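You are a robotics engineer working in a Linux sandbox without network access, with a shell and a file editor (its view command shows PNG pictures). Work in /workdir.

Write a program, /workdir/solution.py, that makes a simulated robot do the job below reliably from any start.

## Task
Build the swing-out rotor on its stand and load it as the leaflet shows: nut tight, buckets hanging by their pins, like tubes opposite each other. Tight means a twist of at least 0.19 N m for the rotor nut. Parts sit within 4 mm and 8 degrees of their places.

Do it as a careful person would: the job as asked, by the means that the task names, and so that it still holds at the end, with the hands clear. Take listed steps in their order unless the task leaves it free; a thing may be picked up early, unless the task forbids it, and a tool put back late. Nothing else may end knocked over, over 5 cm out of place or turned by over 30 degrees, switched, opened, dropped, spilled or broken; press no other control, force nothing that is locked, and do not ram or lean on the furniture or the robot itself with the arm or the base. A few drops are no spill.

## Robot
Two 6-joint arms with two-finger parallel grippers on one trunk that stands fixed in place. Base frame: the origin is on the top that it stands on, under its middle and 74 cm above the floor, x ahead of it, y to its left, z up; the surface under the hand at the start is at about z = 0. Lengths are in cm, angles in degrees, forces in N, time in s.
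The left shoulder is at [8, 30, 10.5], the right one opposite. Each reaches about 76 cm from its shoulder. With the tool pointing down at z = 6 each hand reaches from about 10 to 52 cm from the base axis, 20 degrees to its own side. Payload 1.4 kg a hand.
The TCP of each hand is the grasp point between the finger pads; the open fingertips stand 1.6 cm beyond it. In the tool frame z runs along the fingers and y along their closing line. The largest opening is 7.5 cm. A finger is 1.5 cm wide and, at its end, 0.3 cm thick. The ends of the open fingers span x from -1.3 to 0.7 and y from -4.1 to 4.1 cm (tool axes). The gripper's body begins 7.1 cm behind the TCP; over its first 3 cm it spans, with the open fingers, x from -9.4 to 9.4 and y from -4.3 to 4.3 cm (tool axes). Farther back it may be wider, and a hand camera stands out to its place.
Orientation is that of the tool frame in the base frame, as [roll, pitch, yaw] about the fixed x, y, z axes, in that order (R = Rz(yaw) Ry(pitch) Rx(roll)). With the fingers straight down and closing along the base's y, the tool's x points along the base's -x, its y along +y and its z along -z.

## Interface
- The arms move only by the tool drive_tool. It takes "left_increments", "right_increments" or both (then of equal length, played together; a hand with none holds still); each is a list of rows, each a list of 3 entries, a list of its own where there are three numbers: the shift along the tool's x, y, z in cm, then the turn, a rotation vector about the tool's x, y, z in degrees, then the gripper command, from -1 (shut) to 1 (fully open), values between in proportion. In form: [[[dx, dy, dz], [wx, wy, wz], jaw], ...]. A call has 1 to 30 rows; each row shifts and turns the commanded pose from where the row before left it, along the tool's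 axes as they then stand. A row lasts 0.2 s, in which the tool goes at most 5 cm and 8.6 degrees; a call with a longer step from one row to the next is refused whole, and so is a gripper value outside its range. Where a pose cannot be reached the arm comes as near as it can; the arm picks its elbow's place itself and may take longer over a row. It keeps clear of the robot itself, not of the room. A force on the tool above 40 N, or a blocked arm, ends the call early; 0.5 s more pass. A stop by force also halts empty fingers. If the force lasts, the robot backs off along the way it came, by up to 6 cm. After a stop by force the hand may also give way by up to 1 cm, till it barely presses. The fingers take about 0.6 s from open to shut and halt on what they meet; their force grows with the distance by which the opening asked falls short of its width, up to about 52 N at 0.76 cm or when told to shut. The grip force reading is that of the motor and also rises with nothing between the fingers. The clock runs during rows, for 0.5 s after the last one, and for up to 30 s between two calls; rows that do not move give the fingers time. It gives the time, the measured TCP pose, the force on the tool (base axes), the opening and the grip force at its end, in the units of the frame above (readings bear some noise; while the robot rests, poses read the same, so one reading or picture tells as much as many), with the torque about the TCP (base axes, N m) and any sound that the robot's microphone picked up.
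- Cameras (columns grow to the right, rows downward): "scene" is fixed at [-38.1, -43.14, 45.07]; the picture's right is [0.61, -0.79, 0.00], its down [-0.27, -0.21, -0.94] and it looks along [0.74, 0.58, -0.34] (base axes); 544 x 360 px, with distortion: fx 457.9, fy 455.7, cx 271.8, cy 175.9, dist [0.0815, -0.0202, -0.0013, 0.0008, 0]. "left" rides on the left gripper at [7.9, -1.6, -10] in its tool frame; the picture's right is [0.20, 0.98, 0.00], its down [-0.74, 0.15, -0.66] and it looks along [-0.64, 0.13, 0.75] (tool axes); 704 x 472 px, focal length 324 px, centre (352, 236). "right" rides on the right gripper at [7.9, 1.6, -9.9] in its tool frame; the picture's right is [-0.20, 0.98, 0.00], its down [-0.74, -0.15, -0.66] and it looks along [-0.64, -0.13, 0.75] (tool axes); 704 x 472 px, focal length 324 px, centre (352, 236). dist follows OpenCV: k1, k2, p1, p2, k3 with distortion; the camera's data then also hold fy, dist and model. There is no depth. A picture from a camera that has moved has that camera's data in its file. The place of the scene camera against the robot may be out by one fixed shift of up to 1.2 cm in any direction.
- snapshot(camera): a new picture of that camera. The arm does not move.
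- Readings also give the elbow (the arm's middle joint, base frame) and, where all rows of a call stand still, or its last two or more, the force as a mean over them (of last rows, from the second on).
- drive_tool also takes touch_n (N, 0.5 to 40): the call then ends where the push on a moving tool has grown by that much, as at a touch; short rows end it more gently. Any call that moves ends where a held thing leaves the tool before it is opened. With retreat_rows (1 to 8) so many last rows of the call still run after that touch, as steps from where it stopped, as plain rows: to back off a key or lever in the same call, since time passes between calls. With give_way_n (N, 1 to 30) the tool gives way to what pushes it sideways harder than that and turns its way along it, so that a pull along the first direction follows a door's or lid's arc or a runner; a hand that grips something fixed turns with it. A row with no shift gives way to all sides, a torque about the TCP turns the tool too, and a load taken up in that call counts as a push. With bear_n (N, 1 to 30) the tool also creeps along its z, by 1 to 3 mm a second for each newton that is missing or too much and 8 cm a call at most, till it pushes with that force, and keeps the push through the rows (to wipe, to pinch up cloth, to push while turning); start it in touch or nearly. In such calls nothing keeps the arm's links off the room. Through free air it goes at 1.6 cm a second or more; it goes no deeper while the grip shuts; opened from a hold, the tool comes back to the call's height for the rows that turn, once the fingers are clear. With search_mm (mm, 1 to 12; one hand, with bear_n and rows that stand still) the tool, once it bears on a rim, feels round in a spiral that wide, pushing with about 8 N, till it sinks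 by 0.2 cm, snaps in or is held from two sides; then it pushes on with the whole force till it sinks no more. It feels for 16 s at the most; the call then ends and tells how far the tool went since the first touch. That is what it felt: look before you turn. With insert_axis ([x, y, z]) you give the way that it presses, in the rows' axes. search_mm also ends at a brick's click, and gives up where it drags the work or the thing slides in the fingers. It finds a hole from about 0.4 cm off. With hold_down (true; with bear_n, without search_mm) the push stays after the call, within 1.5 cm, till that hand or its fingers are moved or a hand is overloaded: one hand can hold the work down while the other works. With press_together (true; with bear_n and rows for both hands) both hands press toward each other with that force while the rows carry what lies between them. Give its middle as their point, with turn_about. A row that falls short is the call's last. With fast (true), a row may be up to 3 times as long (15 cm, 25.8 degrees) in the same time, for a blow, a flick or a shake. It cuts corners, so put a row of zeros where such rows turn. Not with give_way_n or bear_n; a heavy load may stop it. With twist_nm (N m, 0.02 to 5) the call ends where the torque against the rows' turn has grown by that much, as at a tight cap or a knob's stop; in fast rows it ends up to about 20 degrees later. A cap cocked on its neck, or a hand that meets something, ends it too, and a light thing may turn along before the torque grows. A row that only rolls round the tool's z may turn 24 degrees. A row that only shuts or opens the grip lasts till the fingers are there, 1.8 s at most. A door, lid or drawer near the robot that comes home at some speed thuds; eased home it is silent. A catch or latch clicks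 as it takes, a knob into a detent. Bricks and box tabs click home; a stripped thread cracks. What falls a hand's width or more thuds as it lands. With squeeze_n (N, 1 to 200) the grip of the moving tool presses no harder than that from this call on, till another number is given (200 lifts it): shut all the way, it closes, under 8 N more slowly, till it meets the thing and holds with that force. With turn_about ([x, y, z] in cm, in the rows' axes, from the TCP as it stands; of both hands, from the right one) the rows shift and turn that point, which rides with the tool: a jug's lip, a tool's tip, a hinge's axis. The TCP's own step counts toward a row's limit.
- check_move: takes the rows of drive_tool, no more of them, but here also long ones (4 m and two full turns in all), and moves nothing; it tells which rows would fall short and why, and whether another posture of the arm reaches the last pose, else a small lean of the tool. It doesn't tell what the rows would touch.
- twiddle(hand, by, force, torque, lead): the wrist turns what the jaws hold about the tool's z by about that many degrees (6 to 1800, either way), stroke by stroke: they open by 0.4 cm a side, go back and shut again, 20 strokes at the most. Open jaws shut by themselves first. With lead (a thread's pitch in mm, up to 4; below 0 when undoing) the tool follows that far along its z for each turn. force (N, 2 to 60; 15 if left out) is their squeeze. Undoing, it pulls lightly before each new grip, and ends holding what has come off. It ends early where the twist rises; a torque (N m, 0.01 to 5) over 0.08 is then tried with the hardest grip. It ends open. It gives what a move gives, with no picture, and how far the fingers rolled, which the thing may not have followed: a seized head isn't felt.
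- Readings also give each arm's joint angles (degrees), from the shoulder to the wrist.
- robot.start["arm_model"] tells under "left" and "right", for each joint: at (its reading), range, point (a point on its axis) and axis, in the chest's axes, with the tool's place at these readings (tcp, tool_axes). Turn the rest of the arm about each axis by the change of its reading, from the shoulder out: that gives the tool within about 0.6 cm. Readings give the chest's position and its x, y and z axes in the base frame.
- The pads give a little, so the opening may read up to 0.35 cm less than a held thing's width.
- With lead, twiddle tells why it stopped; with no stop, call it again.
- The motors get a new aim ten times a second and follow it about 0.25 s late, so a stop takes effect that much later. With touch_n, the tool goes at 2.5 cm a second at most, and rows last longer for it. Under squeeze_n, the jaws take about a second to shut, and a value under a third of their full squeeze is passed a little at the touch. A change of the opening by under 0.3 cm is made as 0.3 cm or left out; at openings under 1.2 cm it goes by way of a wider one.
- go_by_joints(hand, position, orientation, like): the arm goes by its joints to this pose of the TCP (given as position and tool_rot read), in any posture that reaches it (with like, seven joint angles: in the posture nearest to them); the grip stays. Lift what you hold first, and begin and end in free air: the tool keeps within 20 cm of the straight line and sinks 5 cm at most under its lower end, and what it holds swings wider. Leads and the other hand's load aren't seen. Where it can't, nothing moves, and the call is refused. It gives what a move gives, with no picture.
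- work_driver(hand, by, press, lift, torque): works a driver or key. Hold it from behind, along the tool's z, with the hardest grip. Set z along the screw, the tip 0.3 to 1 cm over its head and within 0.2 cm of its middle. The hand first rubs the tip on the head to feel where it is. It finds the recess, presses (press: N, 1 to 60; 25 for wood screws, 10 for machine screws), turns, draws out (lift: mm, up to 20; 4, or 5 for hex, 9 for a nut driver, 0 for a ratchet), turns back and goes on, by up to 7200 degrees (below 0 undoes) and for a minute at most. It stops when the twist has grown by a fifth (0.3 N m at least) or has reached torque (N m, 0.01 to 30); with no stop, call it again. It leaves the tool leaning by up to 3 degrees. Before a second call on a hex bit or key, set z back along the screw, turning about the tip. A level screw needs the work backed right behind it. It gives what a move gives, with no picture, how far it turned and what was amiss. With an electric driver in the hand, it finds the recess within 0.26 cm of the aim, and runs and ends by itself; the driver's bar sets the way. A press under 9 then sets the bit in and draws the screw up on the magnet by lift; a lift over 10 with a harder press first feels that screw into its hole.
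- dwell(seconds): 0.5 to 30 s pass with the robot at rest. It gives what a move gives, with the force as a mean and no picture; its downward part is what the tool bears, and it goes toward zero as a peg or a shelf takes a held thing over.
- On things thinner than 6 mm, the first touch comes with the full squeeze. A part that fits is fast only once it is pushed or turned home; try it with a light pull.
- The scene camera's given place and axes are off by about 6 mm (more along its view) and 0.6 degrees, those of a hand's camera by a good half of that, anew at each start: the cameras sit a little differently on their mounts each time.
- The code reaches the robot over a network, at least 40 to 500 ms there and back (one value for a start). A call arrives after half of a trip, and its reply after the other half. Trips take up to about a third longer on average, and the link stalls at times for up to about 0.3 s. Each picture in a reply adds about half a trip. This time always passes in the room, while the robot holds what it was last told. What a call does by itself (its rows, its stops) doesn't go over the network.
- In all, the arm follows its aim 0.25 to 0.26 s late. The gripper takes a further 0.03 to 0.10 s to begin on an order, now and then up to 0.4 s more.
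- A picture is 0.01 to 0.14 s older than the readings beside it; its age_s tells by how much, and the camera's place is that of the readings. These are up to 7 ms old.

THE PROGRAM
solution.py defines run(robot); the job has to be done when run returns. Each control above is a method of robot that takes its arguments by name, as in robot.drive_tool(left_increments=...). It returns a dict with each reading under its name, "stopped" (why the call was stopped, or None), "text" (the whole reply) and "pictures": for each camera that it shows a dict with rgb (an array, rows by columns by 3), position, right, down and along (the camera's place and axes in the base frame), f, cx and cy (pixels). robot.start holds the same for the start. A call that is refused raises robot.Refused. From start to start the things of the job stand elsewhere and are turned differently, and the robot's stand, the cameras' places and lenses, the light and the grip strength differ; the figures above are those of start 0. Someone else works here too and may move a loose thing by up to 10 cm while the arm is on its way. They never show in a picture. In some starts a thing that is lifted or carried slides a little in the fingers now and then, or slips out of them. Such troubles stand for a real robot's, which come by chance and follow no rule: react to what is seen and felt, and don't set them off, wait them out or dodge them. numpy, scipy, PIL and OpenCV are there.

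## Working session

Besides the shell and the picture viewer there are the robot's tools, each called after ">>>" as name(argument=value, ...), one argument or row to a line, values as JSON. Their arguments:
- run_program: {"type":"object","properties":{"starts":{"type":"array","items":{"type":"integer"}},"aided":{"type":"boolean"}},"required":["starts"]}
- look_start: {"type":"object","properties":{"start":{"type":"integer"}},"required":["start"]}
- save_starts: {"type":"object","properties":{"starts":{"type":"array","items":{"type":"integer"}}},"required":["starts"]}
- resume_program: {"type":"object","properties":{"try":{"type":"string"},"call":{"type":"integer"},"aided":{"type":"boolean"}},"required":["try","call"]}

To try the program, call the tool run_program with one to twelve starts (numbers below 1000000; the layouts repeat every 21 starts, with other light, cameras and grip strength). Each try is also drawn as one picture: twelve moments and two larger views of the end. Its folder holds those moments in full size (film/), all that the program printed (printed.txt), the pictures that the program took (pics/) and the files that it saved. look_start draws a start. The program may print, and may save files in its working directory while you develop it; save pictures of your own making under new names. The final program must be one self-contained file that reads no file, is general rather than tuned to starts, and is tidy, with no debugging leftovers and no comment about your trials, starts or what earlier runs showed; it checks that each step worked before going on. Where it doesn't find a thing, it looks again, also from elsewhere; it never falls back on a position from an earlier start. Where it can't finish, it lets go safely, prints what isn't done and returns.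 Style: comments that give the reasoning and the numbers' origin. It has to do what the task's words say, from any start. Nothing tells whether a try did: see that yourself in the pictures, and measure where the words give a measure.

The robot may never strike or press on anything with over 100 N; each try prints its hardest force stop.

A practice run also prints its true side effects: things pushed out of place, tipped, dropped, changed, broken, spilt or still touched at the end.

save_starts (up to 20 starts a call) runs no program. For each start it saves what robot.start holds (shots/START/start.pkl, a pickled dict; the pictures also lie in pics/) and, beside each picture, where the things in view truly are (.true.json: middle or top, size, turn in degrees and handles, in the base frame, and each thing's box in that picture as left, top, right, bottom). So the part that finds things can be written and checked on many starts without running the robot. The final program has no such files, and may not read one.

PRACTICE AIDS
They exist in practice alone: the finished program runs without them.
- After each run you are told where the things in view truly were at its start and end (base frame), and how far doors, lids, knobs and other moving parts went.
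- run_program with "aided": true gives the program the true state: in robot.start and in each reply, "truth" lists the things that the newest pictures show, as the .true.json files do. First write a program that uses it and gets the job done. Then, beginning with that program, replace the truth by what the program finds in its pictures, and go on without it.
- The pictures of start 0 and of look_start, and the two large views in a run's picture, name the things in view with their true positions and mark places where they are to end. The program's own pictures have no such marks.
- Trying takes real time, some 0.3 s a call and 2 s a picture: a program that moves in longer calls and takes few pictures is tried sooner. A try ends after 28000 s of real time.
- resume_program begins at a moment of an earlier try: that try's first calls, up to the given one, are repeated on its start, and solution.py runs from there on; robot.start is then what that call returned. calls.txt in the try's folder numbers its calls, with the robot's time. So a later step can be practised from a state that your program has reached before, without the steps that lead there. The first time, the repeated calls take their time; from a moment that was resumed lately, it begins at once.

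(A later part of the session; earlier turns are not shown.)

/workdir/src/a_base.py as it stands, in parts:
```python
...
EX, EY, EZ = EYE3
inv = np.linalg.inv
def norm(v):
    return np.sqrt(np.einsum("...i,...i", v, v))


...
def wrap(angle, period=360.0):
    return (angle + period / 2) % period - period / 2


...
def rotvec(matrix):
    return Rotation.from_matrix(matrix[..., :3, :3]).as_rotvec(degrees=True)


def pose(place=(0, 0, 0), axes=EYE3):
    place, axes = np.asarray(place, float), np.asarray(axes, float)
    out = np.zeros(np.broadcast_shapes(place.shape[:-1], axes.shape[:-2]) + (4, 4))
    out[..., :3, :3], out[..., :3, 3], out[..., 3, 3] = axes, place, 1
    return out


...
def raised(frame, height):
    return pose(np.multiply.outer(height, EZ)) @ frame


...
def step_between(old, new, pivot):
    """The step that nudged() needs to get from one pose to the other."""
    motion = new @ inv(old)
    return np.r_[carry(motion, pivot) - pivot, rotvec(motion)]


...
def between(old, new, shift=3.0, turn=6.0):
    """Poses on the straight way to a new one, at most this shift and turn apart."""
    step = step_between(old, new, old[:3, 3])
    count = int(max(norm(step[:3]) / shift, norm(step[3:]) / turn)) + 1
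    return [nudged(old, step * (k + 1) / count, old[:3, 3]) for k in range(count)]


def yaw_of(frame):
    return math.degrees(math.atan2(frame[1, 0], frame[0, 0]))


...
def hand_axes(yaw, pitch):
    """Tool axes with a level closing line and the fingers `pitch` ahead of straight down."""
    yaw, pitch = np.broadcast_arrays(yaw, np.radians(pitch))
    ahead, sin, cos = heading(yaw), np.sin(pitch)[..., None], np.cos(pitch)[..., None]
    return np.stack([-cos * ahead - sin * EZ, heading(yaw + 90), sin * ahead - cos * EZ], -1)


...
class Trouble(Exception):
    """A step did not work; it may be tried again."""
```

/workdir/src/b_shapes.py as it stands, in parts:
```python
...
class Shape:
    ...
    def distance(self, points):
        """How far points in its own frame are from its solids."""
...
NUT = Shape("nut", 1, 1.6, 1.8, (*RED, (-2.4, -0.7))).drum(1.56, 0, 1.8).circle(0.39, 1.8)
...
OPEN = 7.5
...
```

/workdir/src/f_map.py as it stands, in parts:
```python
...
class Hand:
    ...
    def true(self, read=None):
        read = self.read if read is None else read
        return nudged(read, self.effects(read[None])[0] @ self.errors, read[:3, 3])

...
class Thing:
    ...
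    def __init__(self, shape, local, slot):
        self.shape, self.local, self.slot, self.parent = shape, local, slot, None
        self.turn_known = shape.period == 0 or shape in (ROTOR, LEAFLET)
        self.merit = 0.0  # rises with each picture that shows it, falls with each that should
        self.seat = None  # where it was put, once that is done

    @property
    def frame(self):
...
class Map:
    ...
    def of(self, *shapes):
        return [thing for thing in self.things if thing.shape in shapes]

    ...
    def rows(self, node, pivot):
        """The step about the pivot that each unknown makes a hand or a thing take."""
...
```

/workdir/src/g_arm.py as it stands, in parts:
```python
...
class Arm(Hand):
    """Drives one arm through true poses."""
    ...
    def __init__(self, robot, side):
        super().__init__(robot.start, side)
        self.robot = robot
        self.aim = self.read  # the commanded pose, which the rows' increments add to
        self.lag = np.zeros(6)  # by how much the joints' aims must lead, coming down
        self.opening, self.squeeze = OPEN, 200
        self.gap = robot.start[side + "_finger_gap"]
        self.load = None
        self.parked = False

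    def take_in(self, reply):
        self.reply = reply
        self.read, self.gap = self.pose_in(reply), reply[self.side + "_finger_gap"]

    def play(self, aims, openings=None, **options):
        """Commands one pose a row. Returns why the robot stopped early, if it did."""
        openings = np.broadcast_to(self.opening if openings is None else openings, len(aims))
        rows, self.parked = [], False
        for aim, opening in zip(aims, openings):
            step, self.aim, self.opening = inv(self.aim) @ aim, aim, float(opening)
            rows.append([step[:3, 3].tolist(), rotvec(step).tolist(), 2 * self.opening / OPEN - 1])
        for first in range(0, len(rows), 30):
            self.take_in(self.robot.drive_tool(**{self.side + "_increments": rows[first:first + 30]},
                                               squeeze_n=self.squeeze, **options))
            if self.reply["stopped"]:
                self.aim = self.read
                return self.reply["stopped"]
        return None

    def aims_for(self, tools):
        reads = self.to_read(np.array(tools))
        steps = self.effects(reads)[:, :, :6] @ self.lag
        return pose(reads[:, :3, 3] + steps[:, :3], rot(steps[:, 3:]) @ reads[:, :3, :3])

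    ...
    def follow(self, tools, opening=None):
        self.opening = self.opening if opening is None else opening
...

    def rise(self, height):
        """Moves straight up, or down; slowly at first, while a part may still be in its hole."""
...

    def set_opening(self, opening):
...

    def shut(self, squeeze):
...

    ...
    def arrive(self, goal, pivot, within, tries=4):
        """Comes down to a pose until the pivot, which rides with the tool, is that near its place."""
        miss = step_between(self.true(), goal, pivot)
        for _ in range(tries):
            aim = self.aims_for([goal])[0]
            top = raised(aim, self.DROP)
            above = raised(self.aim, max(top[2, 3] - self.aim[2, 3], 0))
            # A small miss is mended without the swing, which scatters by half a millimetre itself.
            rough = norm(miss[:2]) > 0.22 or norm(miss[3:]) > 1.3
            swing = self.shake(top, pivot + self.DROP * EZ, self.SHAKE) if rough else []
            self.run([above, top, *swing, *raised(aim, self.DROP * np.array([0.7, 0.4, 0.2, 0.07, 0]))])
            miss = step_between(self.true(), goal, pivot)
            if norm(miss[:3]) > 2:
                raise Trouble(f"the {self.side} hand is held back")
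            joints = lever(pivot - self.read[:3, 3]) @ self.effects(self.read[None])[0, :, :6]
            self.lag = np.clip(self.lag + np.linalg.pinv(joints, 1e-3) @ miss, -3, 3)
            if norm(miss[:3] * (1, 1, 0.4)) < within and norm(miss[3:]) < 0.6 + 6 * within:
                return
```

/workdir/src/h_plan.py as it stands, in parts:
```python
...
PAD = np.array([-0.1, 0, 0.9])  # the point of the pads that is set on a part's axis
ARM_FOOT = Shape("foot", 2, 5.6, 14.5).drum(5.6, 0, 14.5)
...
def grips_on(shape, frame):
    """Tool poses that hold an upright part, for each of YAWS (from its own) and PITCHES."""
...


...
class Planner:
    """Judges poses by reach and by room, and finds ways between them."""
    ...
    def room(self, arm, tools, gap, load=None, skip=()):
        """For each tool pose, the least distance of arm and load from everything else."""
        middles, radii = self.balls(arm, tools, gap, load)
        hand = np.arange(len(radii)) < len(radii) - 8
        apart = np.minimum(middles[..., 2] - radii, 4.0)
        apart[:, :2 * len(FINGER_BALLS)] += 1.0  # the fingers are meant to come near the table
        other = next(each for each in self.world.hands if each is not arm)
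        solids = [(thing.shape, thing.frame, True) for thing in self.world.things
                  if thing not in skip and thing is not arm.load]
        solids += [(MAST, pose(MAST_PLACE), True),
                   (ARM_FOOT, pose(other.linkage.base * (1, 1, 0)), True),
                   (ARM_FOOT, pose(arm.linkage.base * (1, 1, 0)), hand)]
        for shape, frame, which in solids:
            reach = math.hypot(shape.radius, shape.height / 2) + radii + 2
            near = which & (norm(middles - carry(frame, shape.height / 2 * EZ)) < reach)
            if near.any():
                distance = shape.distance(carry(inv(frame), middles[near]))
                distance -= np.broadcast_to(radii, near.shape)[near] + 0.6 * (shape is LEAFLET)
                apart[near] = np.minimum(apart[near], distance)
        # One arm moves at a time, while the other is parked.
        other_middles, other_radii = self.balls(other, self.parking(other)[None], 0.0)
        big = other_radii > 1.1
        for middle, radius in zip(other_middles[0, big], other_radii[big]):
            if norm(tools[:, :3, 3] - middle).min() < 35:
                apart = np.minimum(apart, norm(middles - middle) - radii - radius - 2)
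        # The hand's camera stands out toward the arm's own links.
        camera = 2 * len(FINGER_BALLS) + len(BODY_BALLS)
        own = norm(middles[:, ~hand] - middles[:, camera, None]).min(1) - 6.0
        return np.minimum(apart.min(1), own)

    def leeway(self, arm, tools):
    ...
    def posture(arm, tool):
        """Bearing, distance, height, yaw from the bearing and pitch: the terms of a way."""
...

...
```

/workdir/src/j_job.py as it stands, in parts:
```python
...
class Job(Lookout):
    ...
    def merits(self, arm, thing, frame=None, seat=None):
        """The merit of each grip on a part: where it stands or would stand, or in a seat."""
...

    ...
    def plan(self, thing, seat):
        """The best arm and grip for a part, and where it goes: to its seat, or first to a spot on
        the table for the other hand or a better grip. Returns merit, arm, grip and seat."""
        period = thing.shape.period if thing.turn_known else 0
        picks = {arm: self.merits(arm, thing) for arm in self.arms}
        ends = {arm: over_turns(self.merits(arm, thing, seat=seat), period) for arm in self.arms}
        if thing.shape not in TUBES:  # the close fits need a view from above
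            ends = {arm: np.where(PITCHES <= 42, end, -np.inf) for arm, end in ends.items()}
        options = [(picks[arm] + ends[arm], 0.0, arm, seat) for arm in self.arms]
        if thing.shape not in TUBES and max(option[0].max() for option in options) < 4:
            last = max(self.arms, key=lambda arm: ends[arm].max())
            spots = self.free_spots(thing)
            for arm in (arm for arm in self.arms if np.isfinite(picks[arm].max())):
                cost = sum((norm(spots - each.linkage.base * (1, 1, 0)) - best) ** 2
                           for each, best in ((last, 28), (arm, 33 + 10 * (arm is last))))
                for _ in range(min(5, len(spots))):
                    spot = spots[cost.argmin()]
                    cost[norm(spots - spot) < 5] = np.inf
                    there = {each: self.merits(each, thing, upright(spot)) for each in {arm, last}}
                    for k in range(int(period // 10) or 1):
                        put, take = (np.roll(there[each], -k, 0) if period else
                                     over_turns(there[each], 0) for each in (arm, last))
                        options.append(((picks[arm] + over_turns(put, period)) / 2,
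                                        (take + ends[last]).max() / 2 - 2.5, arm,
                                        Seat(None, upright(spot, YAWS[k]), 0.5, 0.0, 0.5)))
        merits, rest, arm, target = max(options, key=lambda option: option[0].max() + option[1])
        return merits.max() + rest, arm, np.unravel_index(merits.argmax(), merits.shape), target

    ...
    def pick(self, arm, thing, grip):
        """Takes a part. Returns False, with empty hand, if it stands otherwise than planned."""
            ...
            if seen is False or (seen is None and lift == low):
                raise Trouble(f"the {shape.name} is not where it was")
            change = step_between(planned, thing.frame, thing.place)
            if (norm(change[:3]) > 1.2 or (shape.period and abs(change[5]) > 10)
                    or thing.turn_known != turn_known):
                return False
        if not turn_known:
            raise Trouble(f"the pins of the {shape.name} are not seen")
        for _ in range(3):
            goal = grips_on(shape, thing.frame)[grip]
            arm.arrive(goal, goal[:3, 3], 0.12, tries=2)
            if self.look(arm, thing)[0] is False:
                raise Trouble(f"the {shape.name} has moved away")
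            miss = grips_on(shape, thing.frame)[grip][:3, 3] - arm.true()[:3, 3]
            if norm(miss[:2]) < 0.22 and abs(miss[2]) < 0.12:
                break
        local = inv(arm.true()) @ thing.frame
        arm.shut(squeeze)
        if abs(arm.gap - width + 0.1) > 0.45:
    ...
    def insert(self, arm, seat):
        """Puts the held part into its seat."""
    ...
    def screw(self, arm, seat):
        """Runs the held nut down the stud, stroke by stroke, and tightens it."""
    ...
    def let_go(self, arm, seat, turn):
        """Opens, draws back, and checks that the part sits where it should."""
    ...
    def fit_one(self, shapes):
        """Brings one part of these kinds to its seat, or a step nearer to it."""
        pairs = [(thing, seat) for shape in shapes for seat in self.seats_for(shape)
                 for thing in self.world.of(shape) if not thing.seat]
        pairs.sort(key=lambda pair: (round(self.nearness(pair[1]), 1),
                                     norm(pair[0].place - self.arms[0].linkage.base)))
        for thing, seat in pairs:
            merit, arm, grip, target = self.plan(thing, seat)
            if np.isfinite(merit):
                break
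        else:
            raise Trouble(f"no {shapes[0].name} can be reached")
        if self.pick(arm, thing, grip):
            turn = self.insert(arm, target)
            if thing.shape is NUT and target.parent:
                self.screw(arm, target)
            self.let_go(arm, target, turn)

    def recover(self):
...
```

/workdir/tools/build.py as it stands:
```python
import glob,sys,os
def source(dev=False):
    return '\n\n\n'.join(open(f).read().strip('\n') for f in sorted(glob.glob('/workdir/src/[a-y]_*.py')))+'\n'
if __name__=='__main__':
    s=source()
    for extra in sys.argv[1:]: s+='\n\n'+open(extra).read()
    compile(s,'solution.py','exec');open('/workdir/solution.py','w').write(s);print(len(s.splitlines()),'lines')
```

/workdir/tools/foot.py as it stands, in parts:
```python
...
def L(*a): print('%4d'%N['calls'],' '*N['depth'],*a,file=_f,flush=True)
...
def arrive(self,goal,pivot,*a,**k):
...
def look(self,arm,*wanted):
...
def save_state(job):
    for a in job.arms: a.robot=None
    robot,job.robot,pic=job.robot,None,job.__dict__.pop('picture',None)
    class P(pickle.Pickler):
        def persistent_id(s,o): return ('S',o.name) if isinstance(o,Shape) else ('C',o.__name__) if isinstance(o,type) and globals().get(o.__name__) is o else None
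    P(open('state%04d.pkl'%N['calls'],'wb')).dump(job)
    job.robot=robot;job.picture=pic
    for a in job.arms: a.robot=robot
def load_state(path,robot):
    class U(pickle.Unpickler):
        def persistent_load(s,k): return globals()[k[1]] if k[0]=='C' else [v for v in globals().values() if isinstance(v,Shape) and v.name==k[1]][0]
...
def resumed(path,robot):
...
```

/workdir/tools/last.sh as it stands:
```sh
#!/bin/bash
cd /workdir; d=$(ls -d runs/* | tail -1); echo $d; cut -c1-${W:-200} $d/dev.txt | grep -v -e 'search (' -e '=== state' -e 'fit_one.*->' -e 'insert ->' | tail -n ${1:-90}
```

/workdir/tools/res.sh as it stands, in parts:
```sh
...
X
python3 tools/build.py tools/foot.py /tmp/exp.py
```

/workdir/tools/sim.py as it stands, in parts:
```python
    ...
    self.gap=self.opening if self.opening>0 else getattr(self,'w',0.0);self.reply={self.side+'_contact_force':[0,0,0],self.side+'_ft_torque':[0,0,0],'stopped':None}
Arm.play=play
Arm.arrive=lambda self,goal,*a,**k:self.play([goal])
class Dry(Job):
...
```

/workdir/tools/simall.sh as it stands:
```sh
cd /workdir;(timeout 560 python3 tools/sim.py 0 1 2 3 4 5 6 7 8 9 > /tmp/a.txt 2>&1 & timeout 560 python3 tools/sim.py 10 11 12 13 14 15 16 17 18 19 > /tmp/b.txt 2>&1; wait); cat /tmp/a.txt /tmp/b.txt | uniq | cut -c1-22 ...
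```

View /workdir/pics/a.png

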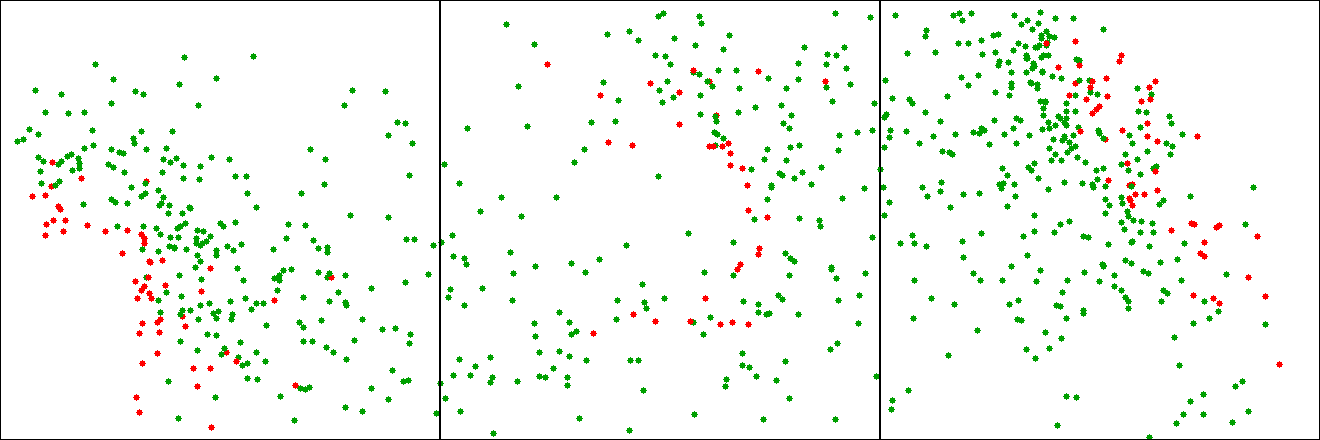

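```bash
cd /workdir && python3 - <<'E'
p='src/h_plan.py';s=open(p).read()
s=s.replace('''        return np.minimum(apart.min(1), own)
''','''        own = np.minimum(own, ARM_FOOT.distance(middles[:, camera] - arm.linkage.base * (1, 1, 0)) - 3.3)
        return np.minimum(apart.min(1), own)
''')
open(p,'w').write(s)
p='src/g_arm.py';s=open(p).read()
s=s.replace('''        rows, self.parked = [], False
        for aim, opening in zip(aims, openings):
            step, self.aim, self.opening = inv(self.aim) @ aim, aim, float(opening)
            rows.append([step[:3, 3].tolist(), rotvec(step).tolist(), 2 * self.opening / OPEN - 1])
        for first in range(0, len(rows), 30):
            self.take_in(self.robot.drive_tool(**{self.side + "_increments": rows[first:first + 30]},
                                               squeeze_n=self.squeeze, **options))
''','''        self.parked = False
        for first in range(0, len(aims), 30):
            part = aims[first:first + 30]
            self.take_in(self.robot.drive_tool(**self.rows(part), squeeze_n=self.squeeze, **options))
            self.aim = part[-1]
''').replace('''        openings = np.broadcast_to(self.opening if openings is None else openings, len(aims))
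''','').replace("def play(self, aims, openings=None, **options):","def play(self, aims, **options):")
s=s.replace('''    def play(self''','''    def rows(self, aims):
        steps = inv(np.array([self.aim, *aims[:-1]])) @ np.array(aims)
        jaw = float(2 * self.opening / OPEN - 1)
        return {self.side + "_increments": [[step[:3, 3].tolist(), rotvec(step).tolist(), jaw]
                                            for step in steps]}

    def reaches(self, tool):
        """Asks the robot, which keeps a margin of its own from its body."""
        return "fall short" not in self.robot.check_move(**self.rows(self.aims_for([tool])))["text"]

    def play(self''')
s=s.replace("if norm(miss[:3]) > 2:","if norm(miss[:3]) > (1.0 if attempt else 2.2):").replace("        for _ in range(tries):\n            aim =","        for attempt in range(tries):\n            aim =")
open(p,'w').write(s)
p='src/f_map.py';s=open(p).read()
s=s.replace('''        self.seat = None  # where it was put, once that is done
''','''        self.seat = None  # where it was put, once that is done
        self.failed = []  # the hands and tool poses with which it gave trouble
''')
open(p,'w').write(s)
p='src/j_job.py';s=open(p).read()
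s=s.replace('''        picks = {arm: self.merits(arm, thing) for arm in self.arms}
''','''        picks = {arm: self.merits(arm, thing) for arm in self.arms}
        tools = grips_on(thing.shape, thing.frame)
        for arm, tool in thing.failed:
            picks[arm] -= 3 * np.exp(-(norm(rotvec((tools @ inv(tool)).reshape(-1, 4, 4))) / 25) ** 2
                                     ).reshape(picks[arm].shape)
''')
s=s.replace('''        for _ in range(3):
            goal = grips_on(shape, thing.frame)[grip]
''','''        if not arm.reaches(raised(grips_on(shape, thing.frame)[grip], -0.3)):
            raise Trouble(f"the arm does not get down to the {shape.name}")
        for _ in range(3):
            goal = grips_on(shape, thing.frame)[grip]
''')
s=s.replace('''        if self.pick(arm, thing, grip):
            turn = self.insert(arm, target)
            if thing.shape is NUT and target.parent:
                self.screw(arm, target)
            self.let_go(arm, target, turn)
''','''        tool = grips_on(thing.shape, thing.frame)[grip]
        try:
            if self.pick(arm, thing, grip):
                turn = self.insert(arm, target)
                if thing.shape is NUT and target.parent:
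                    self.screw(arm, target)
                self.let_go(arm, target, turn)
        except Trouble:
            thing.failed.append((arm, tool))
            raise
''')
open(p,'w').write(s)
p='tools/foot.py';s=open(p).read()
s=s.replace("    for a in job.arms: a.robot=robot\n    return job","    for a in job.arms: a.robot=robot\n    for t in job.world.things: t.__dict__.setdefault('failed',[])\n    return job")
open(p,'w').write(s)
p='tools/sim.py';s=open(p).read()
s=s.replace("Arm.play=play\n","Arm.play=play;Arm.reaches=lambda *a:True\n")
open(p,'w').write(s)
E
python3 tools/sim.py 0 -v | head -5; tools/res.sh 013 124 1
```

```text
  collar l from [34, 2] [39, 0, 6] m4.1 -> [35. 19.  7.] [31 -2  6]
  rotor l from [20, 40] [17, 22, 6] m4.9 -> [35. 19.  8.] [ 31 -22   6]
  washer l from [24, 22] [19, 22, 36] m1.5 -> [35. 19. 10.] [31 -2 36]
  nut l from [21, -7] [39, 7, 6] m4.3 -> [35. 19. 11.] [31 -2  6]
  bucket l from [13, 57] [27, -33, 18] m4.4 -> [41. 17.  3.] [37 37 18]
1969 lines
```

>>> resume_program(
  try="013_start0",
  call=124,
  aided=true,
)

```text
start 0: the program ran to its end; ended at 1035 s after 233 calls; force stops 0; side effects: ro rotor is still touched; picture: runs/019_start0/film.png
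truly, at the start (base frame, cm): rotor stand middle [35.1, 18.9, 6.3], turned -13.0 degrees; collar middle [33.8, 2.3, 0.6], turned -135.0 degrees; rotor middle [20.4, 39.6, 1.3], turned 86.0 degrees; thick washer middle [24.2, 21.9, 0.4], turned -73.0 degrees; swing bucket middle [12.7, 56.7, 4.0], turned -167.0 degrees; tube sleeve middle [38.7, 30.3, 4.3], turned 139.0 degrees; yellow tube middle [46.4, -3.7, 6.6], turned -101.0 degrees; swing bucket middle [20.7, 61.7, 4.0], turned -8.0 degrees; tube sleeve middle [18.0, 9.5, 4.3], turned -111.0 degrees; red tube middle [43.9, -16.7, 6.6], turned -101.0 degrees; swing bucket middle [41.5, 46.6, 4.0], turned -25.0 degrees; tube sleeve middle [35.3, -22.6, 4.3], turned -45.0 degrees; yellow tube middle [45.6, -8.1, 6.6], turned -101.0 degrees; swing bucket middle [42.6, 37.1, 4.0], turned 100.0 degrees; tube sleeve middle [14.9, -14.1, 4.3], turned -22.0 degrees; red tube middle [44.8, -12.4, 6.6], turned -101.0 degrees
truly, at the end (base frame, cm): rotor stand middle [35.1, 18.9, 6.3], turned -13.0 degrees; rotor middle [35.1, 18.8, 9.1], turned -15.0 degrees; thick washer middle [35.0, 18.9, 10.8], turned 48.0 degrees; swing bucket middle [12.7, 56.7, 4.0], turned -167.0 degrees; tube sleeve middle [38.7, 30.3, 4.3], turned 139.0 degrees; yellow tube middle [46.4, -3.7, 6.6], turned -101.0 degrees; swing bucket middle [20.7, 61.7, 4.0], turned -8.0 degrees; tube sleeve middle [18.0, 9.5, 4.3], turned -111.0 degrees; swing bucket middle [41.5, 46.6, 4.0], turned -25.0 degrees; yellow tube middle [45.6, -8.1, 6.6], turned -101.0 degrees; swing bucket middle [42.6, 37.1, 4.0], turned 100.0 degrees; tube sleeve middle [14.9, -14.1, 4.3], turned -22.0 degrees; rotor nut middle [35.1, 18.9, 12.1], turned -4.0 degrees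; leaflet middle [62.1, 24.0, 13.3], turned -96.0 degrees; tube holder middle [45.2, -10.2, 3.5], turned -101.0 degrees
the arm does not get down to the washer
EXC SystemExit()
```

```bash
cd /workdir && tools/last.sh 400 | head -100
```

```text
runs/019_start0
 124   plan washer[24.1 21.9 -0. ] seat(stand [35.1 18.8 10.4]) -> (4.57,L,(1,9),seat(stand [35.1 18.8 10.4])) 
 126    look#0 l [None] 
 128    look#1 l [True] was q0.78 s1.00 x4
 129   pick L washer[24.1 21.9 -0. ] (1,9) !! the arm does not get down to the washer
 129  fit_one (washer) !! the arm does not get down to the washer
 131  recover ->  
 131   plan washer[24.1 21.9 -0. ] seat(stand [35.1 18.8 10.4]) -> (4.19,L,(22,0),seat(table [ 6. 66.  0.])) 
 134    look#2 l [True] was q0.91 s1.00 x1
 136    look#3 l [True] was q0.94 s1.00 x2
 139    arrive z1.7 [ -2.1   2.5 -14. ] [ 0.3 -0.9 -1.1] rot 0.0
 140    look#4 l [True] was q0.89 s1.00 x2
 142   pick L washer[23.9 22.2  9.2] (22,0) -> True gap 2.84 posture [ -24.   19.   11. -125.  -12.]
 144    bring -> [0. 0. 0.] posture [ 89.  36.   3.  -0. -13.]
 145     look#5 l [True] was q0.93 s0.61 x3
 145    sight ->  rel [-0.01 -0.48  0.75] tilt 1.3 twist -0.0 F [-1.0, -5.0, -0.5]
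 147    arrive z0.5 [-1.5 -7.1  2.3] [ 0.1 -2.1  1.4] rot 0.4
 148     look#6 l [True] was q0.90 s0.59 x1
 148    sight ->  rel [ 0.19 -0.15  0.34] tilt 0.4 twist -0.0 F [0.2, 4.6, 3.6]
 149     before wiggle h 0.32 aim-read -1.57 [0.4, 4.7, 4.5]
 150     before wiggle h 0.31 aim-read -1.56 [-1.0, -2.9, 2.3]
 151     before wiggle h 0.32 aim-read -1.57 [-0.5, -1.9, 4.2]
 152    lower -> False rel [ 0.13 -0.1   0.32] tilt 1.0 twist -0.0 F [-0.3, -4.8, 2.0]
 155    look#7 l [True] was q0.95 s1.00 x5
 155   let_go L seat(table [ 6. 66.  0.]) [0. 0. 0.] ->  
 157  recover ->  
 157   plan washer[ 5.9 66.2  0. ] seat(stand [35.1 18.8 10.4]) -> (9.03,L,(22,3),seat(stand [35.1 18.8 10.4])) 
 159    look#8 l [True] was q0.94 s1.00 x5
 161    look#9 l [True] was q0.93 s1.00 x2
 164    arrive z1.7 [-0.7 -1.7 -2.6] [-0.  -1.4 -1.2] rot 0.5
 165    look#10 l [True] was q0.89 s1.00 x8
 167   pick L washer[ 6.  66.2  8.8] (22,3) -> True gap 2.84 posture [90. 36. 11.  0.  5.]
 168    bring -> [0. 0. 0.] posture [-20.  31.  15.  -5.   5.]
 169     look#11 l [True, True] sta q0.78 s0.24 x1 | was q0.81 s0.62 x4
 169    sight ->  rel [-0.3  -0.58  2.59] tilt 0.3 twist 0.0 F [0.3, 0.8, -0.1]
 173    arrive z12.8 [ 2.3 -3.   2.7] [ 0.2 -0.6  3.6] [ 0.6 -0.1  1.4] [-0.3 -0.6  1.2] rot 0.0
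 174     look#12 l [True, True] sta q0.74 s0.19 x23 | was q0.88 s0.62 x2 | sle q0.90 s0.96 x36 | buc q0.85 s0.71 x36 | yel q0.93 s0.69 x29 | yel q0.94 s0.69 x30 | red q0.66 s0.64 x25 | sta q0.77 s0.19
 174    sight ->  rel [0.06 0.13 2.21] tilt 0.3 twist 0.0 F [1.9, -1.4, 1.6]
 178    arrive z12.8 [-0.7 -0.9 -1.2] [-1.3  0.1 -1.1] [ 0.8  0.4 -2.9] [ 0.4 -0.1  1.2] rot 0.2
 179     look#13 l [True, True] sta q0.77 s0.21 x1 | was q0.88 s0.62 x1
 179    sight ->  rel [-0.05 -0.04  2.23] tilt 0.2 twist -0.0 F [0.7, 0.1, 0.6]
 180    lower -> True rel [-0.04 -0.05  1.52] tilt 0.1 twist -0.0 F [1.5, -1.2, 1.3]
 182    lower -> True rel [-0.02 -0.02 -0.02] tilt 0.2 twist -0.0 F [2.0, -1.7, 3.5]
 185    look#14 l [True, True] sta q0.64 s0.26 x3 | was q0.88 s0.89 x2
 185   let_go L seat(stand [35.1 18.9 10.4]) [0. 0. 0.] ->  
 185   plan nut[20.5 -7.1 -0. ] seat(stand [35.1 18.9 11.2]) -> (9.22,L,(35,3),seat(stand [35.1 18.9 11.2])) 
 187    look#15 l [True] nut q0.79 s1.00 x1
 189    look#16 l [True] nut q0.76 s1.00 x7
 192    arrive z1.8 [ 5.  -0.9 -4.9] [-0.2  0.1  1.1] rot 0.2
 193    look#17 l [True] nut q0.68 s1.00 x5
 195   pick L nut[20.3 -6.8  8.8] (35,3) -> True gap 3.12 posture [-69.  39.  11.   4.   5.]
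 196    bring -> [0. 0. 0.] posture [-20.  32.  15.   2.   5.]
 197     look#18 l [True, True] sta q0.77 s0.13 x1 | nut q0.63 s0.56 x1
 197    sight ->  rel [0.76 0.15 2.07] tilt 1.2 twist 0.0 F [2.1, -1.1, 0.3]
 201    arrive z12.8 [-5.1 -2.3  2.6] [ 1.7 -0.7  2.2] [-0.7  0.4 -3.5] [ 0.3 -0.9  1. ] rot 0.2
 202     look#19 l [True, True] sta q0.61 s0.18 x0 | nut q0.62 s0.55 x0
 202    sight ->  rel [-0.04  0.08  1.49] tilt 0.2 twist 0.0 F [0.4, -0.3, 1.3]
 206    arrive z12.8 [-0.5  0.4 -1.7] [-0.2  0.4  1.1] [ 0.6 -0.2  0.9] [-0.1  0.3  3.7] rot 0.2
 207     look#20 l [True, True] sta q0.62 s0.18 x14 | nut q0.67 s0.57 x6
 207    sight ->  rel [0.07 0.06 1.18] tilt 0.2 twist -0.0 F [2.2, -1.0, 1.5]
 209    arrive z12.8 [-0.7 -0.8 -1.5] [0.2 0.  0.6] rot 0.2
 210     look#21 l [True, True] sta q0.59 s0.18 x4 | nut q0.68 s0.58 x1
 210    sight ->  rel [0.01 0.   1.5 ] tilt 0.2 twist 0.0 F [2.1, -1.7, 0.5]
 213    stroke 0 90..-90 ended -89 h 1.20 [0.02, -0.06, 0.02] [1.7, -0.7, 0.6] None
 215    look#22 l [True, True] sta q0.69 s0.18 x1 | nut q0.60 s1.00 x7
 217    look#23 l [True, True] sta q0.65 s0.20 x2 | nut q0.64 s0.91 x12
 217    [('rotor stand', [35.1, 18.9, 6.3], -13.0), ('rotor', [35.1, 18.9, 9.1], -15.0), ('rotor nut', [35.1, 18.9, 12.9], 16.0)]
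 218    arrive z12.1 [ 0.1 -0.7 -0.8] rot 0.6
 220    stroke 1 90..-90 ended -89 h 0.84 [-0.02, -0.04, 0.08] [2.1, -1.5, 2.8] None
 222    look#24 l [True, True] sta q0.65 s0.16 x1 | nut q0.65 s1.00 x2
 224    look#25 l [True, True] sta q0.67 s0.21 x2 | nut q0.62 s0.89 x10
 224    [('rotor stand', [35.1, 18.9, 6.3], -13.0), ('rotor', [35.1, 18.9, 9.1], -15.0), ('rotor nut', [35.1, 18.9, 12.8], -159.0)]
 226    arrive z12.0 [ 1.2 -1.1 -0.2] [-0.8 -0.3 -2.4] rot 0.5
 228    stroke 2 90..-90 ended -89 h 0.76 [-0.05, 0.22, 0.09] [2.7, -2.0, 6.4] None
 231    look#26 l [True, True] sta q0.64 s0.23 x2 | nut q0.75 s0.87 x4
 231    [('rotor stand', [35.1, 18.9, 6.3], -13.0), ('rotor', [35.1, 18.9, 9.1], -15.0), ('rotor nut', [35.1, 18.9, 12.8], 23.0)]
 232    arrive z12.0 [0.1 1.2 1.5] rot 0.4
 234    stroke 3 90..-90 ended -89 h 0.70 [0.03, -0.01, 0.1] [2.2, -2.0, 2.5] None
 237    look#27 l [True, True] sta q0.68 s0.20 x2 | nut q0.68 s0.91 x3
 237    [('rotor stand', [35.1, 18.9, 6.3], -13.0), ('rotor', [35.1, 18.9, 9.1], -15.0), ('rotor nut', [35.1, 18.9, 12.7], -155.0)]
 238    arrive z11.9 [-0.  -0.1  1.4] rot 0.6
 240    stroke 4 90..-90 ended -89 h 0.65 [0.04, -0.09, 0.1] [3.7, -2.7, 1.4] None
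 243    look#28 l [True, True] sta q0.69 s0.21 x1 | nut q0.63 s0.86 x3
 243    [('rotor stand', [35.1, 18.9, 6.3], -13.0), ('rotor', [35.1, 18.9, 9.1], -15.0), ('rotor nut', [35.1, 18.9, 12.6], 27.0)]
 244    arrive z11.8 [-0.8 -0.6 -2.4] rot 0.6
 246    stroke 5 90..-90 ended -89 h 0.57 [-0.07, -0.21, 0.08] [-0.4, -0.4, 0.6] None
 249    look#29 l [True, True] sta q0.58 s0.22 x2 | nut q0.61 s0.86 x20
 249    [('rotor stand', [35.1, 18.9, 6.3], -13.0), ('rotor', [35.1, 18.9, 9.1], -15.0), ('rotor nut', [35.1, 18.9, 12.6], -151.0)]
 250    arrive z11.8 [0.2 0.4 1.1] rot 0.3
 252    stroke 6 90..-90 ended -89 h 0.53 [0.05, 0.16, 0.08] [4.1, -1.9, 3.0] None
 255    look#30 l [True, True] sta q0.63 s0.21 x1 | nut q0.69 s0.91 x9
 255    [('rotor stand', [35.1, 18.9, 6.3], -13.0), ('rotor', [35.1, 18.9, 9.1], -15.0), ('rotor nut', [35.1, 18.9, 12.5], 28.0)]
 257    arrive z11.7 [-0.8 -1.4 -0.3] [ 0.5 -1.  -0.4] rot 0.3
 259    stroke 7 90..-90 ended -89 h 0.45 [0.13, 0.08, 0.07] [3.5, -2.6, 3.8] None
 262    look#31 l [True, True] sta q0.56 s0.26 x1 | nut q0.73 s0.79 x8
 262    [('rotor stand', [35.1, 18.9, 6.3], -13.0), ('rotor', [35.1, 18.9, 9.1], -15.0), ('rotor nut', [35.1, 18.9, 12.5], -152.0)]
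 264    arrive z11.7 [-0.7  2.1  0.3] [-0.2 -0.9 -1.9] rot 0.3
 266    stroke 8 90..-90 ended -89 h 0.41 [-0.08, 0.04, 0.08] [-0.7, -0.5, 1.4] None
 269    look#32 l [True, True] sta q0.61 s0.24 x3 | nut q0.74 s0.90 x2
 269    [('rotor stand', [35.1, 18.9, 6.3], -13.0), ('rotor', [35.1, 18.9, 9.1], -15.0), ('rotor nut', [35.1, 18.9, 12.4], 28.0)]
```

```bash
cd /workdir && W=260 tools/last.sh 400 | grep -e stroke -e "rotor nut" | tail -22 | cut -c1-230; tools/last.sh 12 | head -5; ls runs/019_start0/state*
```

```text
 291    stroke 12 90..-90 ended -89 h 0.16 [0.08, 0.06, 0.08] [2.9, -1.8, 3.9] None
 294    [('rotor stand', [35.1, 18.9, 6.3], -13.0), ('rotor', [35.1, 18.9, 9.1], -15.0), ('rotor nut', [35.1, 18.9, 12.1], 27.0)]
 297    stroke 13 90..-90 ended -88 h 0.09 [0.01, 0.07, 0.24] [2.2, -1.2, 5.2] None
 300    [('rotor stand', [35.1, 18.9, 6.3], -13.0), ('rotor', [35.1, 18.9, 9.1], -15.0), ('rotor nut', [35.1, 18.9, 12.1], -3.0)]
 303    stroke 14 90..-90 ended -88 h 0.08 [0.02, -0.11, 0.19] [2.6, -1.8, 1.0] None
 306    [('rotor stand', [35.1, 18.9, 6.3], -13.0), ('rotor', [35.1, 18.9, 9.1], -15.0), ('rotor nut', [35.1, 18.9, 12.1], -4.0)]
 310    stroke 15 90..-90 ended -89 h 0.09 [0.01, -0.01, 0.19] [2.6, -1.9, 2.9] None
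 313    [('rotor stand', [35.1, 18.9, 6.3], -13.0), ('rotor', [35.1, 18.9, 9.1], -15.0), ('rotor nut', [35.1, 18.9, 12.1], -4.0)]
 316    stroke 16 90..-90 ended -88 h 0.10 [0.08, 0.24, 0.2] [6.5, -3.4, 3.0] None
 319    [('rotor stand', [35.1, 18.9, 6.3], -13.0), ('rotor', [35.1, 18.9, 9.1], -15.0), ('rotor nut', [35.1, 18.9, 12.1], -4.0)]
 323    stroke 17 90..-90 ended -89 h 0.10 [0.03, -0.1, 0.17] [1.9, -2.4, 1.8] None
 326    [('rotor stand', [35.1, 18.9, 6.3], -13.0), ('rotor', [35.1, 18.9, 9.1], -15.0), ('rotor nut', [35.1, 18.9, 12.1], -4.0)]
 329    stroke 18 90..-90 ended -89 h 0.10 [-0.02, -0.06, 0.22] [0.3, -1.1, 0.0] None
 332    [('rotor stand', [35.1, 18.9, 6.3], -13.0), ('rotor', [35.1, 18.9, 9.1], -16.0), ('rotor nut', [35.1, 18.9, 12.1], -4.0)]
 335    stroke 19 90..-90 ended -88 h 0.11 [0.08, 0.05, 0.17] [2.9, -0.1, 4.3] None
 338    [('rotor stand', [35.1, 18.9, 6.3], -13.0), ('rotor', [35.1, 18.9, 9.1], -16.0), ('rotor nut', [35.1, 18.9, 12.1], -4.0)]
 341    stroke 20 90..-90 ended -89 h 0.09 [-0.02, -0.03, 0.14] [2.3, -2.4, 3.0] None
 344    [('rotor stand', [35.1, 18.9, 6.3], -13.0), ('rotor', [35.1, 18.9, 9.1], -16.0), ('rotor nut', [35.1, 18.9, 12.1], -4.0)]
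 348    stroke 21 90..-90 ended -88 h 0.12 [0.03, 0.11, 0.28] [4.0, -3.0, 4.1] None
 351    [('rotor stand', [35.1, 18.9, 6.3], -13.0), ('rotor', [35.1, 18.9, 9.1], -16.0), ('rotor nut', [35.1, 18.9, 12.1], -4.0)]
 354    stroke 22 90..-90 ended -90 h 0.10 [-0.04, -0.01, 0.05] [-3.0, 0.3, -1.6] stopped in row 27 (left hand): the held thing left the tool; the commanded pose is now the measured one
 357    [('rotor stand', [35.1, 18.9, 6.3], -13.0), ('rotor', [35.1, 18.8, 9.1], -15.0), ('rotor nut', [35.1, 18.9, 12.1], -4.0)]
runs/019_start0
    self.screw(arm, target)
    ~~~~~~~~~~^^^^^^^^^^^^^
  File "solution.py", line 1953, in screw
                                                              ~~~~~~^^^^^^^^^
runs/019_start0/state0124.pkl
runs/019_start0/state0131.pkl
runs/019_start0/state0157.pkl
runs/019_start0/state0185.pkl
runs/019_start0/state0210.pkl
runs/019_start0/state0237.pkl
runs/019_start0/state0357.pkl
```

```bash
cd /workdir && cat > /tmp/exp.py <<'E'
def main(robot):
    job=resumed('019/357',robot);arm=job.arms[0];nut=job.world.of(NUT)[0]
    arm.rise(3)
    r=robot.go_by_joints(hand='left',position=(arm.read[:3,3]+(0,0,1)).tolist(),orientation=arm.reply['left_tool_rot'],like=arm.reply['left_joint angles'])
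    arm.aim=raised(arm.read,1.0);arm.take_in(r);L(r['text'][:200],step_between(arm.read,arm.aim,arm.read[:3,3]));arm.lag*=0
    def truth():
        job.look(arm,nut);L('   ',[(x['name'],x['centre'],x['yaw']) for x in N['truth'] if x['name'] in ('rotor nut','rotor stand','rotor')])
    b=Planner.posture(arm,arm.true())[0]
    def tool(yaw,floor):
        ax=hand_axes(b+yaw,6);return pose(nut.place+(floor+0.65)*EZ-ax@PAD,ax)
    for sq,floor in ((20,0.25),(20,-0.4),(35,-0.4),(200,0.25),(200,-0.4)):
        arm.follow([raised(tool(40,floor),1.5)],4.7);truth();arm.arrive(tool(40,floor),nut.place,0.1);L('lag',arm.lag)
        out=[]
        for yaw in (36,32,28): arm.follow([tool(yaw,floor)]);out.append(arm.reply['left_ft_torque'][2])
        arm.shut(sq);out.append('|%.1fN %.2f|'%(arm.reply['left_grip_force'],arm.gap))
        for yaw in (25,22,19,16,12,8,4,-10,-30):
            arm.play(arm.aims_for(between(arm.true(),tool(yaw,floor))));out.append('%.2f(%.1f)'%(arm.reply['left_ft_torque'][2],wrap(yaw_of(arm.read)-yaw_of(arm.aim))))
        L(sq,floor,*out)
        arm.set_opening(4.7);truth()
E
python3 tools/build.py tools/foot.py /tmp/exp.py
```

```text
1986 lines
```

>>> resume_program(
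  try="019_start0",
  call=357,
  aided=true,
)

```text
start 0: the program ran to its end; ended at 1179 s after 94 calls; force stops 0; side effects: none; picture: runs/020_start0/film.png
truly, at the start (base frame, cm): rotor stand middle [35.1, 18.9, 6.3], turned -13.0 degrees; collar middle [33.8, 2.3, 0.6], turned -135.0 degrees; rotor middle [20.4, 39.6, 1.3], turned 86.0 degrees; thick washer middle [24.2, 21.9, 0.4], turned -73.0 degrees; swing bucket middle [12.7, 56.7, 4.0], turned -167.0 degrees; tube sleeve middle [38.7, 30.3, 4.3], turned 139.0 degrees; yellow tube middle [46.4, -3.7, 6.6], turned -101.0 degrees; swing bucket middle [20.7, 61.7, 4.0], turned -8.0 degrees; tube sleeve middle [18.0, 9.5, 4.3], turned -111.0 degrees; red tube middle [43.9, -16.7, 6.6], turned -101.0 degrees; swing bucket middle [41.5, 46.6, 4.0], turned -25.0 degrees; tube sleeve middle [35.3, -22.6, 4.3], turned -45.0 degrees; yellow tube middle [45.6, -8.1, 6.6], turned -101.0 degrees; swing bucket middle [42.6, 37.1, 4.0], turned 100.0 degrees; tube sleeve middle [14.9, -14.1, 4.3], turned -22.0 degrees; red tube middle [44.8, -12.4, 6.6], turned -101.0 degrees
truly, at the end (base frame, cm): rotor stand middle [34.9, 19.1, 6.3], turned -21.0 degrees; rotor middle [34.9, 19.1, 9.1], turned -21.0 degrees; thick washer middle [34.9, 19.0, 10.8], turned 42.0 degrees; swing bucket middle [12.7, 56.7, 4.0], turned -167.0 degrees; tube sleeve middle [38.7, 30.3, 4.3], turned 139.0 degrees; yellow tube middle [46.4, -3.7, 6.6], turned -101.0 degrees; swing bucket middle [20.7, 61.7, 4.0], turned -8.0 degrees; tube sleeve middle [18.0, 9.5, 4.3], turned -111.0 degrees; red tube middle [43.9, -16.7, 6.6], turned -101.0 degrees; swing bucket middle [41.5, 46.6, 4.0], turned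 -25.0 degrees; tube sleeve middle [35.3, -22.6, 4.3], turned -45.0 degrees; yellow tube middle [45.6, -8.1, 6.6], turned -101.0 degrees; swing bucket middle [42.6, 37.1, 4.0], turned 100.0 degrees; tube sleeve middle [14.9, -14.1, 4.3], turned -22.0 degrees; red tube middle [44.8, -12.4, 6.6], turned -101.0 degrees; rotor nut middle [34.9, 19.1, 12.1], turned -11.0 degrees
```

```bash
cd /workdir && W=260 tools/last.sh 60 | grep -v look#
```

```text
runs/020_start0
 359  time_s: 1037.9
left_position: [35.19, 18.47, 15.31]
left_tool_rot: [178.8, 7.7, -111.9]
left_contact_force: [-2.4, 0.7, -1.5]
left_ft_torque: [-0.02, 0.02, 0.02]
left_finger_gap: 4.68
left_grip_force: [ 0.01 -0.05  0.15  0.04  0.09  0.01]
 361      [('rotor stand', [35.1, 18.9, 6.3], -13.0), ('rotor', [35.1, 18.8, 9.1], -15.0)]
 362  arrive z11.4 [ 0.6 -0.  -0.5] rot 0.4
 362  lag [-0.03 -0.24  0.39 -0.52  0.07  0.14]
 375  20 0.25 0.04 0.04 0.03 |17.6N 3.10| 0.26(2.2) 0.28(2.7) 0.29(2.1) 0.26(2.0) 0.20(1.7) 0.20(1.4) 0.09(1.4) 0.34(2.6) 0.30(2.2)
 377      [('rotor stand', [35.1, 18.9, 6.3], -13.0), ('rotor', [35.1, 18.8, 9.1], -15.0)]
 379      [('rotor stand', [35.1, 18.9, 6.3], -13.0), ('rotor', [35.1, 18.8, 9.1], -15.0)]
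 380  arrive z11.3 [ 0.   0.6 -0.3] rot 0.3
 380  lag [ 0.07 -0.13  0.33 -0.4   0.12 -0.07]
 393  20 -0.4 0.08 0.02 0.03 |16.4N 3.08| 0.25(2.5) 0.28(2.5) 0.25(2.4) 0.31(2.2) 0.24(1.9) 0.16(1.5) 0.14(1.2) 0.35(3.1) 0.25(1.9)
 395      [('rotor stand', [35.1, 18.9, 6.3], -13.0), ('rotor', [35.1, 18.8, 9.1], -15.0)]
 397      [('rotor stand', [35.1, 18.9, 6.3], -13.0), ('rotor', [35.1, 18.8, 9.1], -15.0)]
 398  arrive z11.3 [ 0.6 -0.5 -0.4] rot 0.2
 398  lag [ 0.11 -0.01  0.28 -0.5  -0.06 -0.1 ]
 411  35 -0.4 0.01 0.01 0.04 |30.0N 3.06| 0.44(3.1) 0.48(3.6) 0.47(3.5) 0.40(3.2) 0.33(2.5) 0.29(2.2) 0.10(1.6) 0.51(3.9) 0.28(2.3)
 413      [('rotor stand', [35.1, 18.9, 6.3], -13.0), ('rotor', [35.1, 18.9, 9.1], -15.0)]
 415      [('rotor stand', [35.1, 18.9, 6.3], -13.0), ('rotor', [35.1, 18.9, 9.1], -15.0)]
 417  arrive z11.3 [-0.2  0.8  1.6] [-0.1  0.2 -0.5] rot 0.2
 417  lag [ 0.22 -0.25  0.3  -0.43 -0.04  0.32]
 430  200 0.25 0.04 0.01 0.04 |51.6N 3.04| 0.51(3.4) 0.92(5.5) 0.79(5.7) 0.67(5.3) 0.56(4.3) 0.47(3.6) 0.37(2.8) 0.84(5.7) 0.35(2.6)
 432      [('rotor stand', [35.0, 19.0, 6.3], -17.0), ('rotor', [35.0, 19.0, 9.1], -18.0)]
 434      [('rotor stand', [35.0, 19.0, 6.3], -17.0), ('rotor', [35.0, 19.0, 9.1], -18.0)]
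 436  arrive z11.3 [-0.6 -0.9 -1.6] [-0.4 -0.5 -0.4] rot 0.3
 436  lag [-0.01  0.01  0.47 -0.43 -0.05 -0.19]
 449  200 -0.4 0.02 0.03 0.03 |52.1N 3.02| 0.44(3.2) 0.64(4.9) 0.92(6.3) 0.89(5.8) 0.74(5.3) 0.65(4.8) 0.44(3.8) 0.62(4.8) 0.35(3.2)
 451      [('rotor stand', [34.9, 19.1, 6.3], -21.0), ('rotor', [34.9, 19.1, 9.1], -21.0)]
 451  cpu 3 pics 10
```

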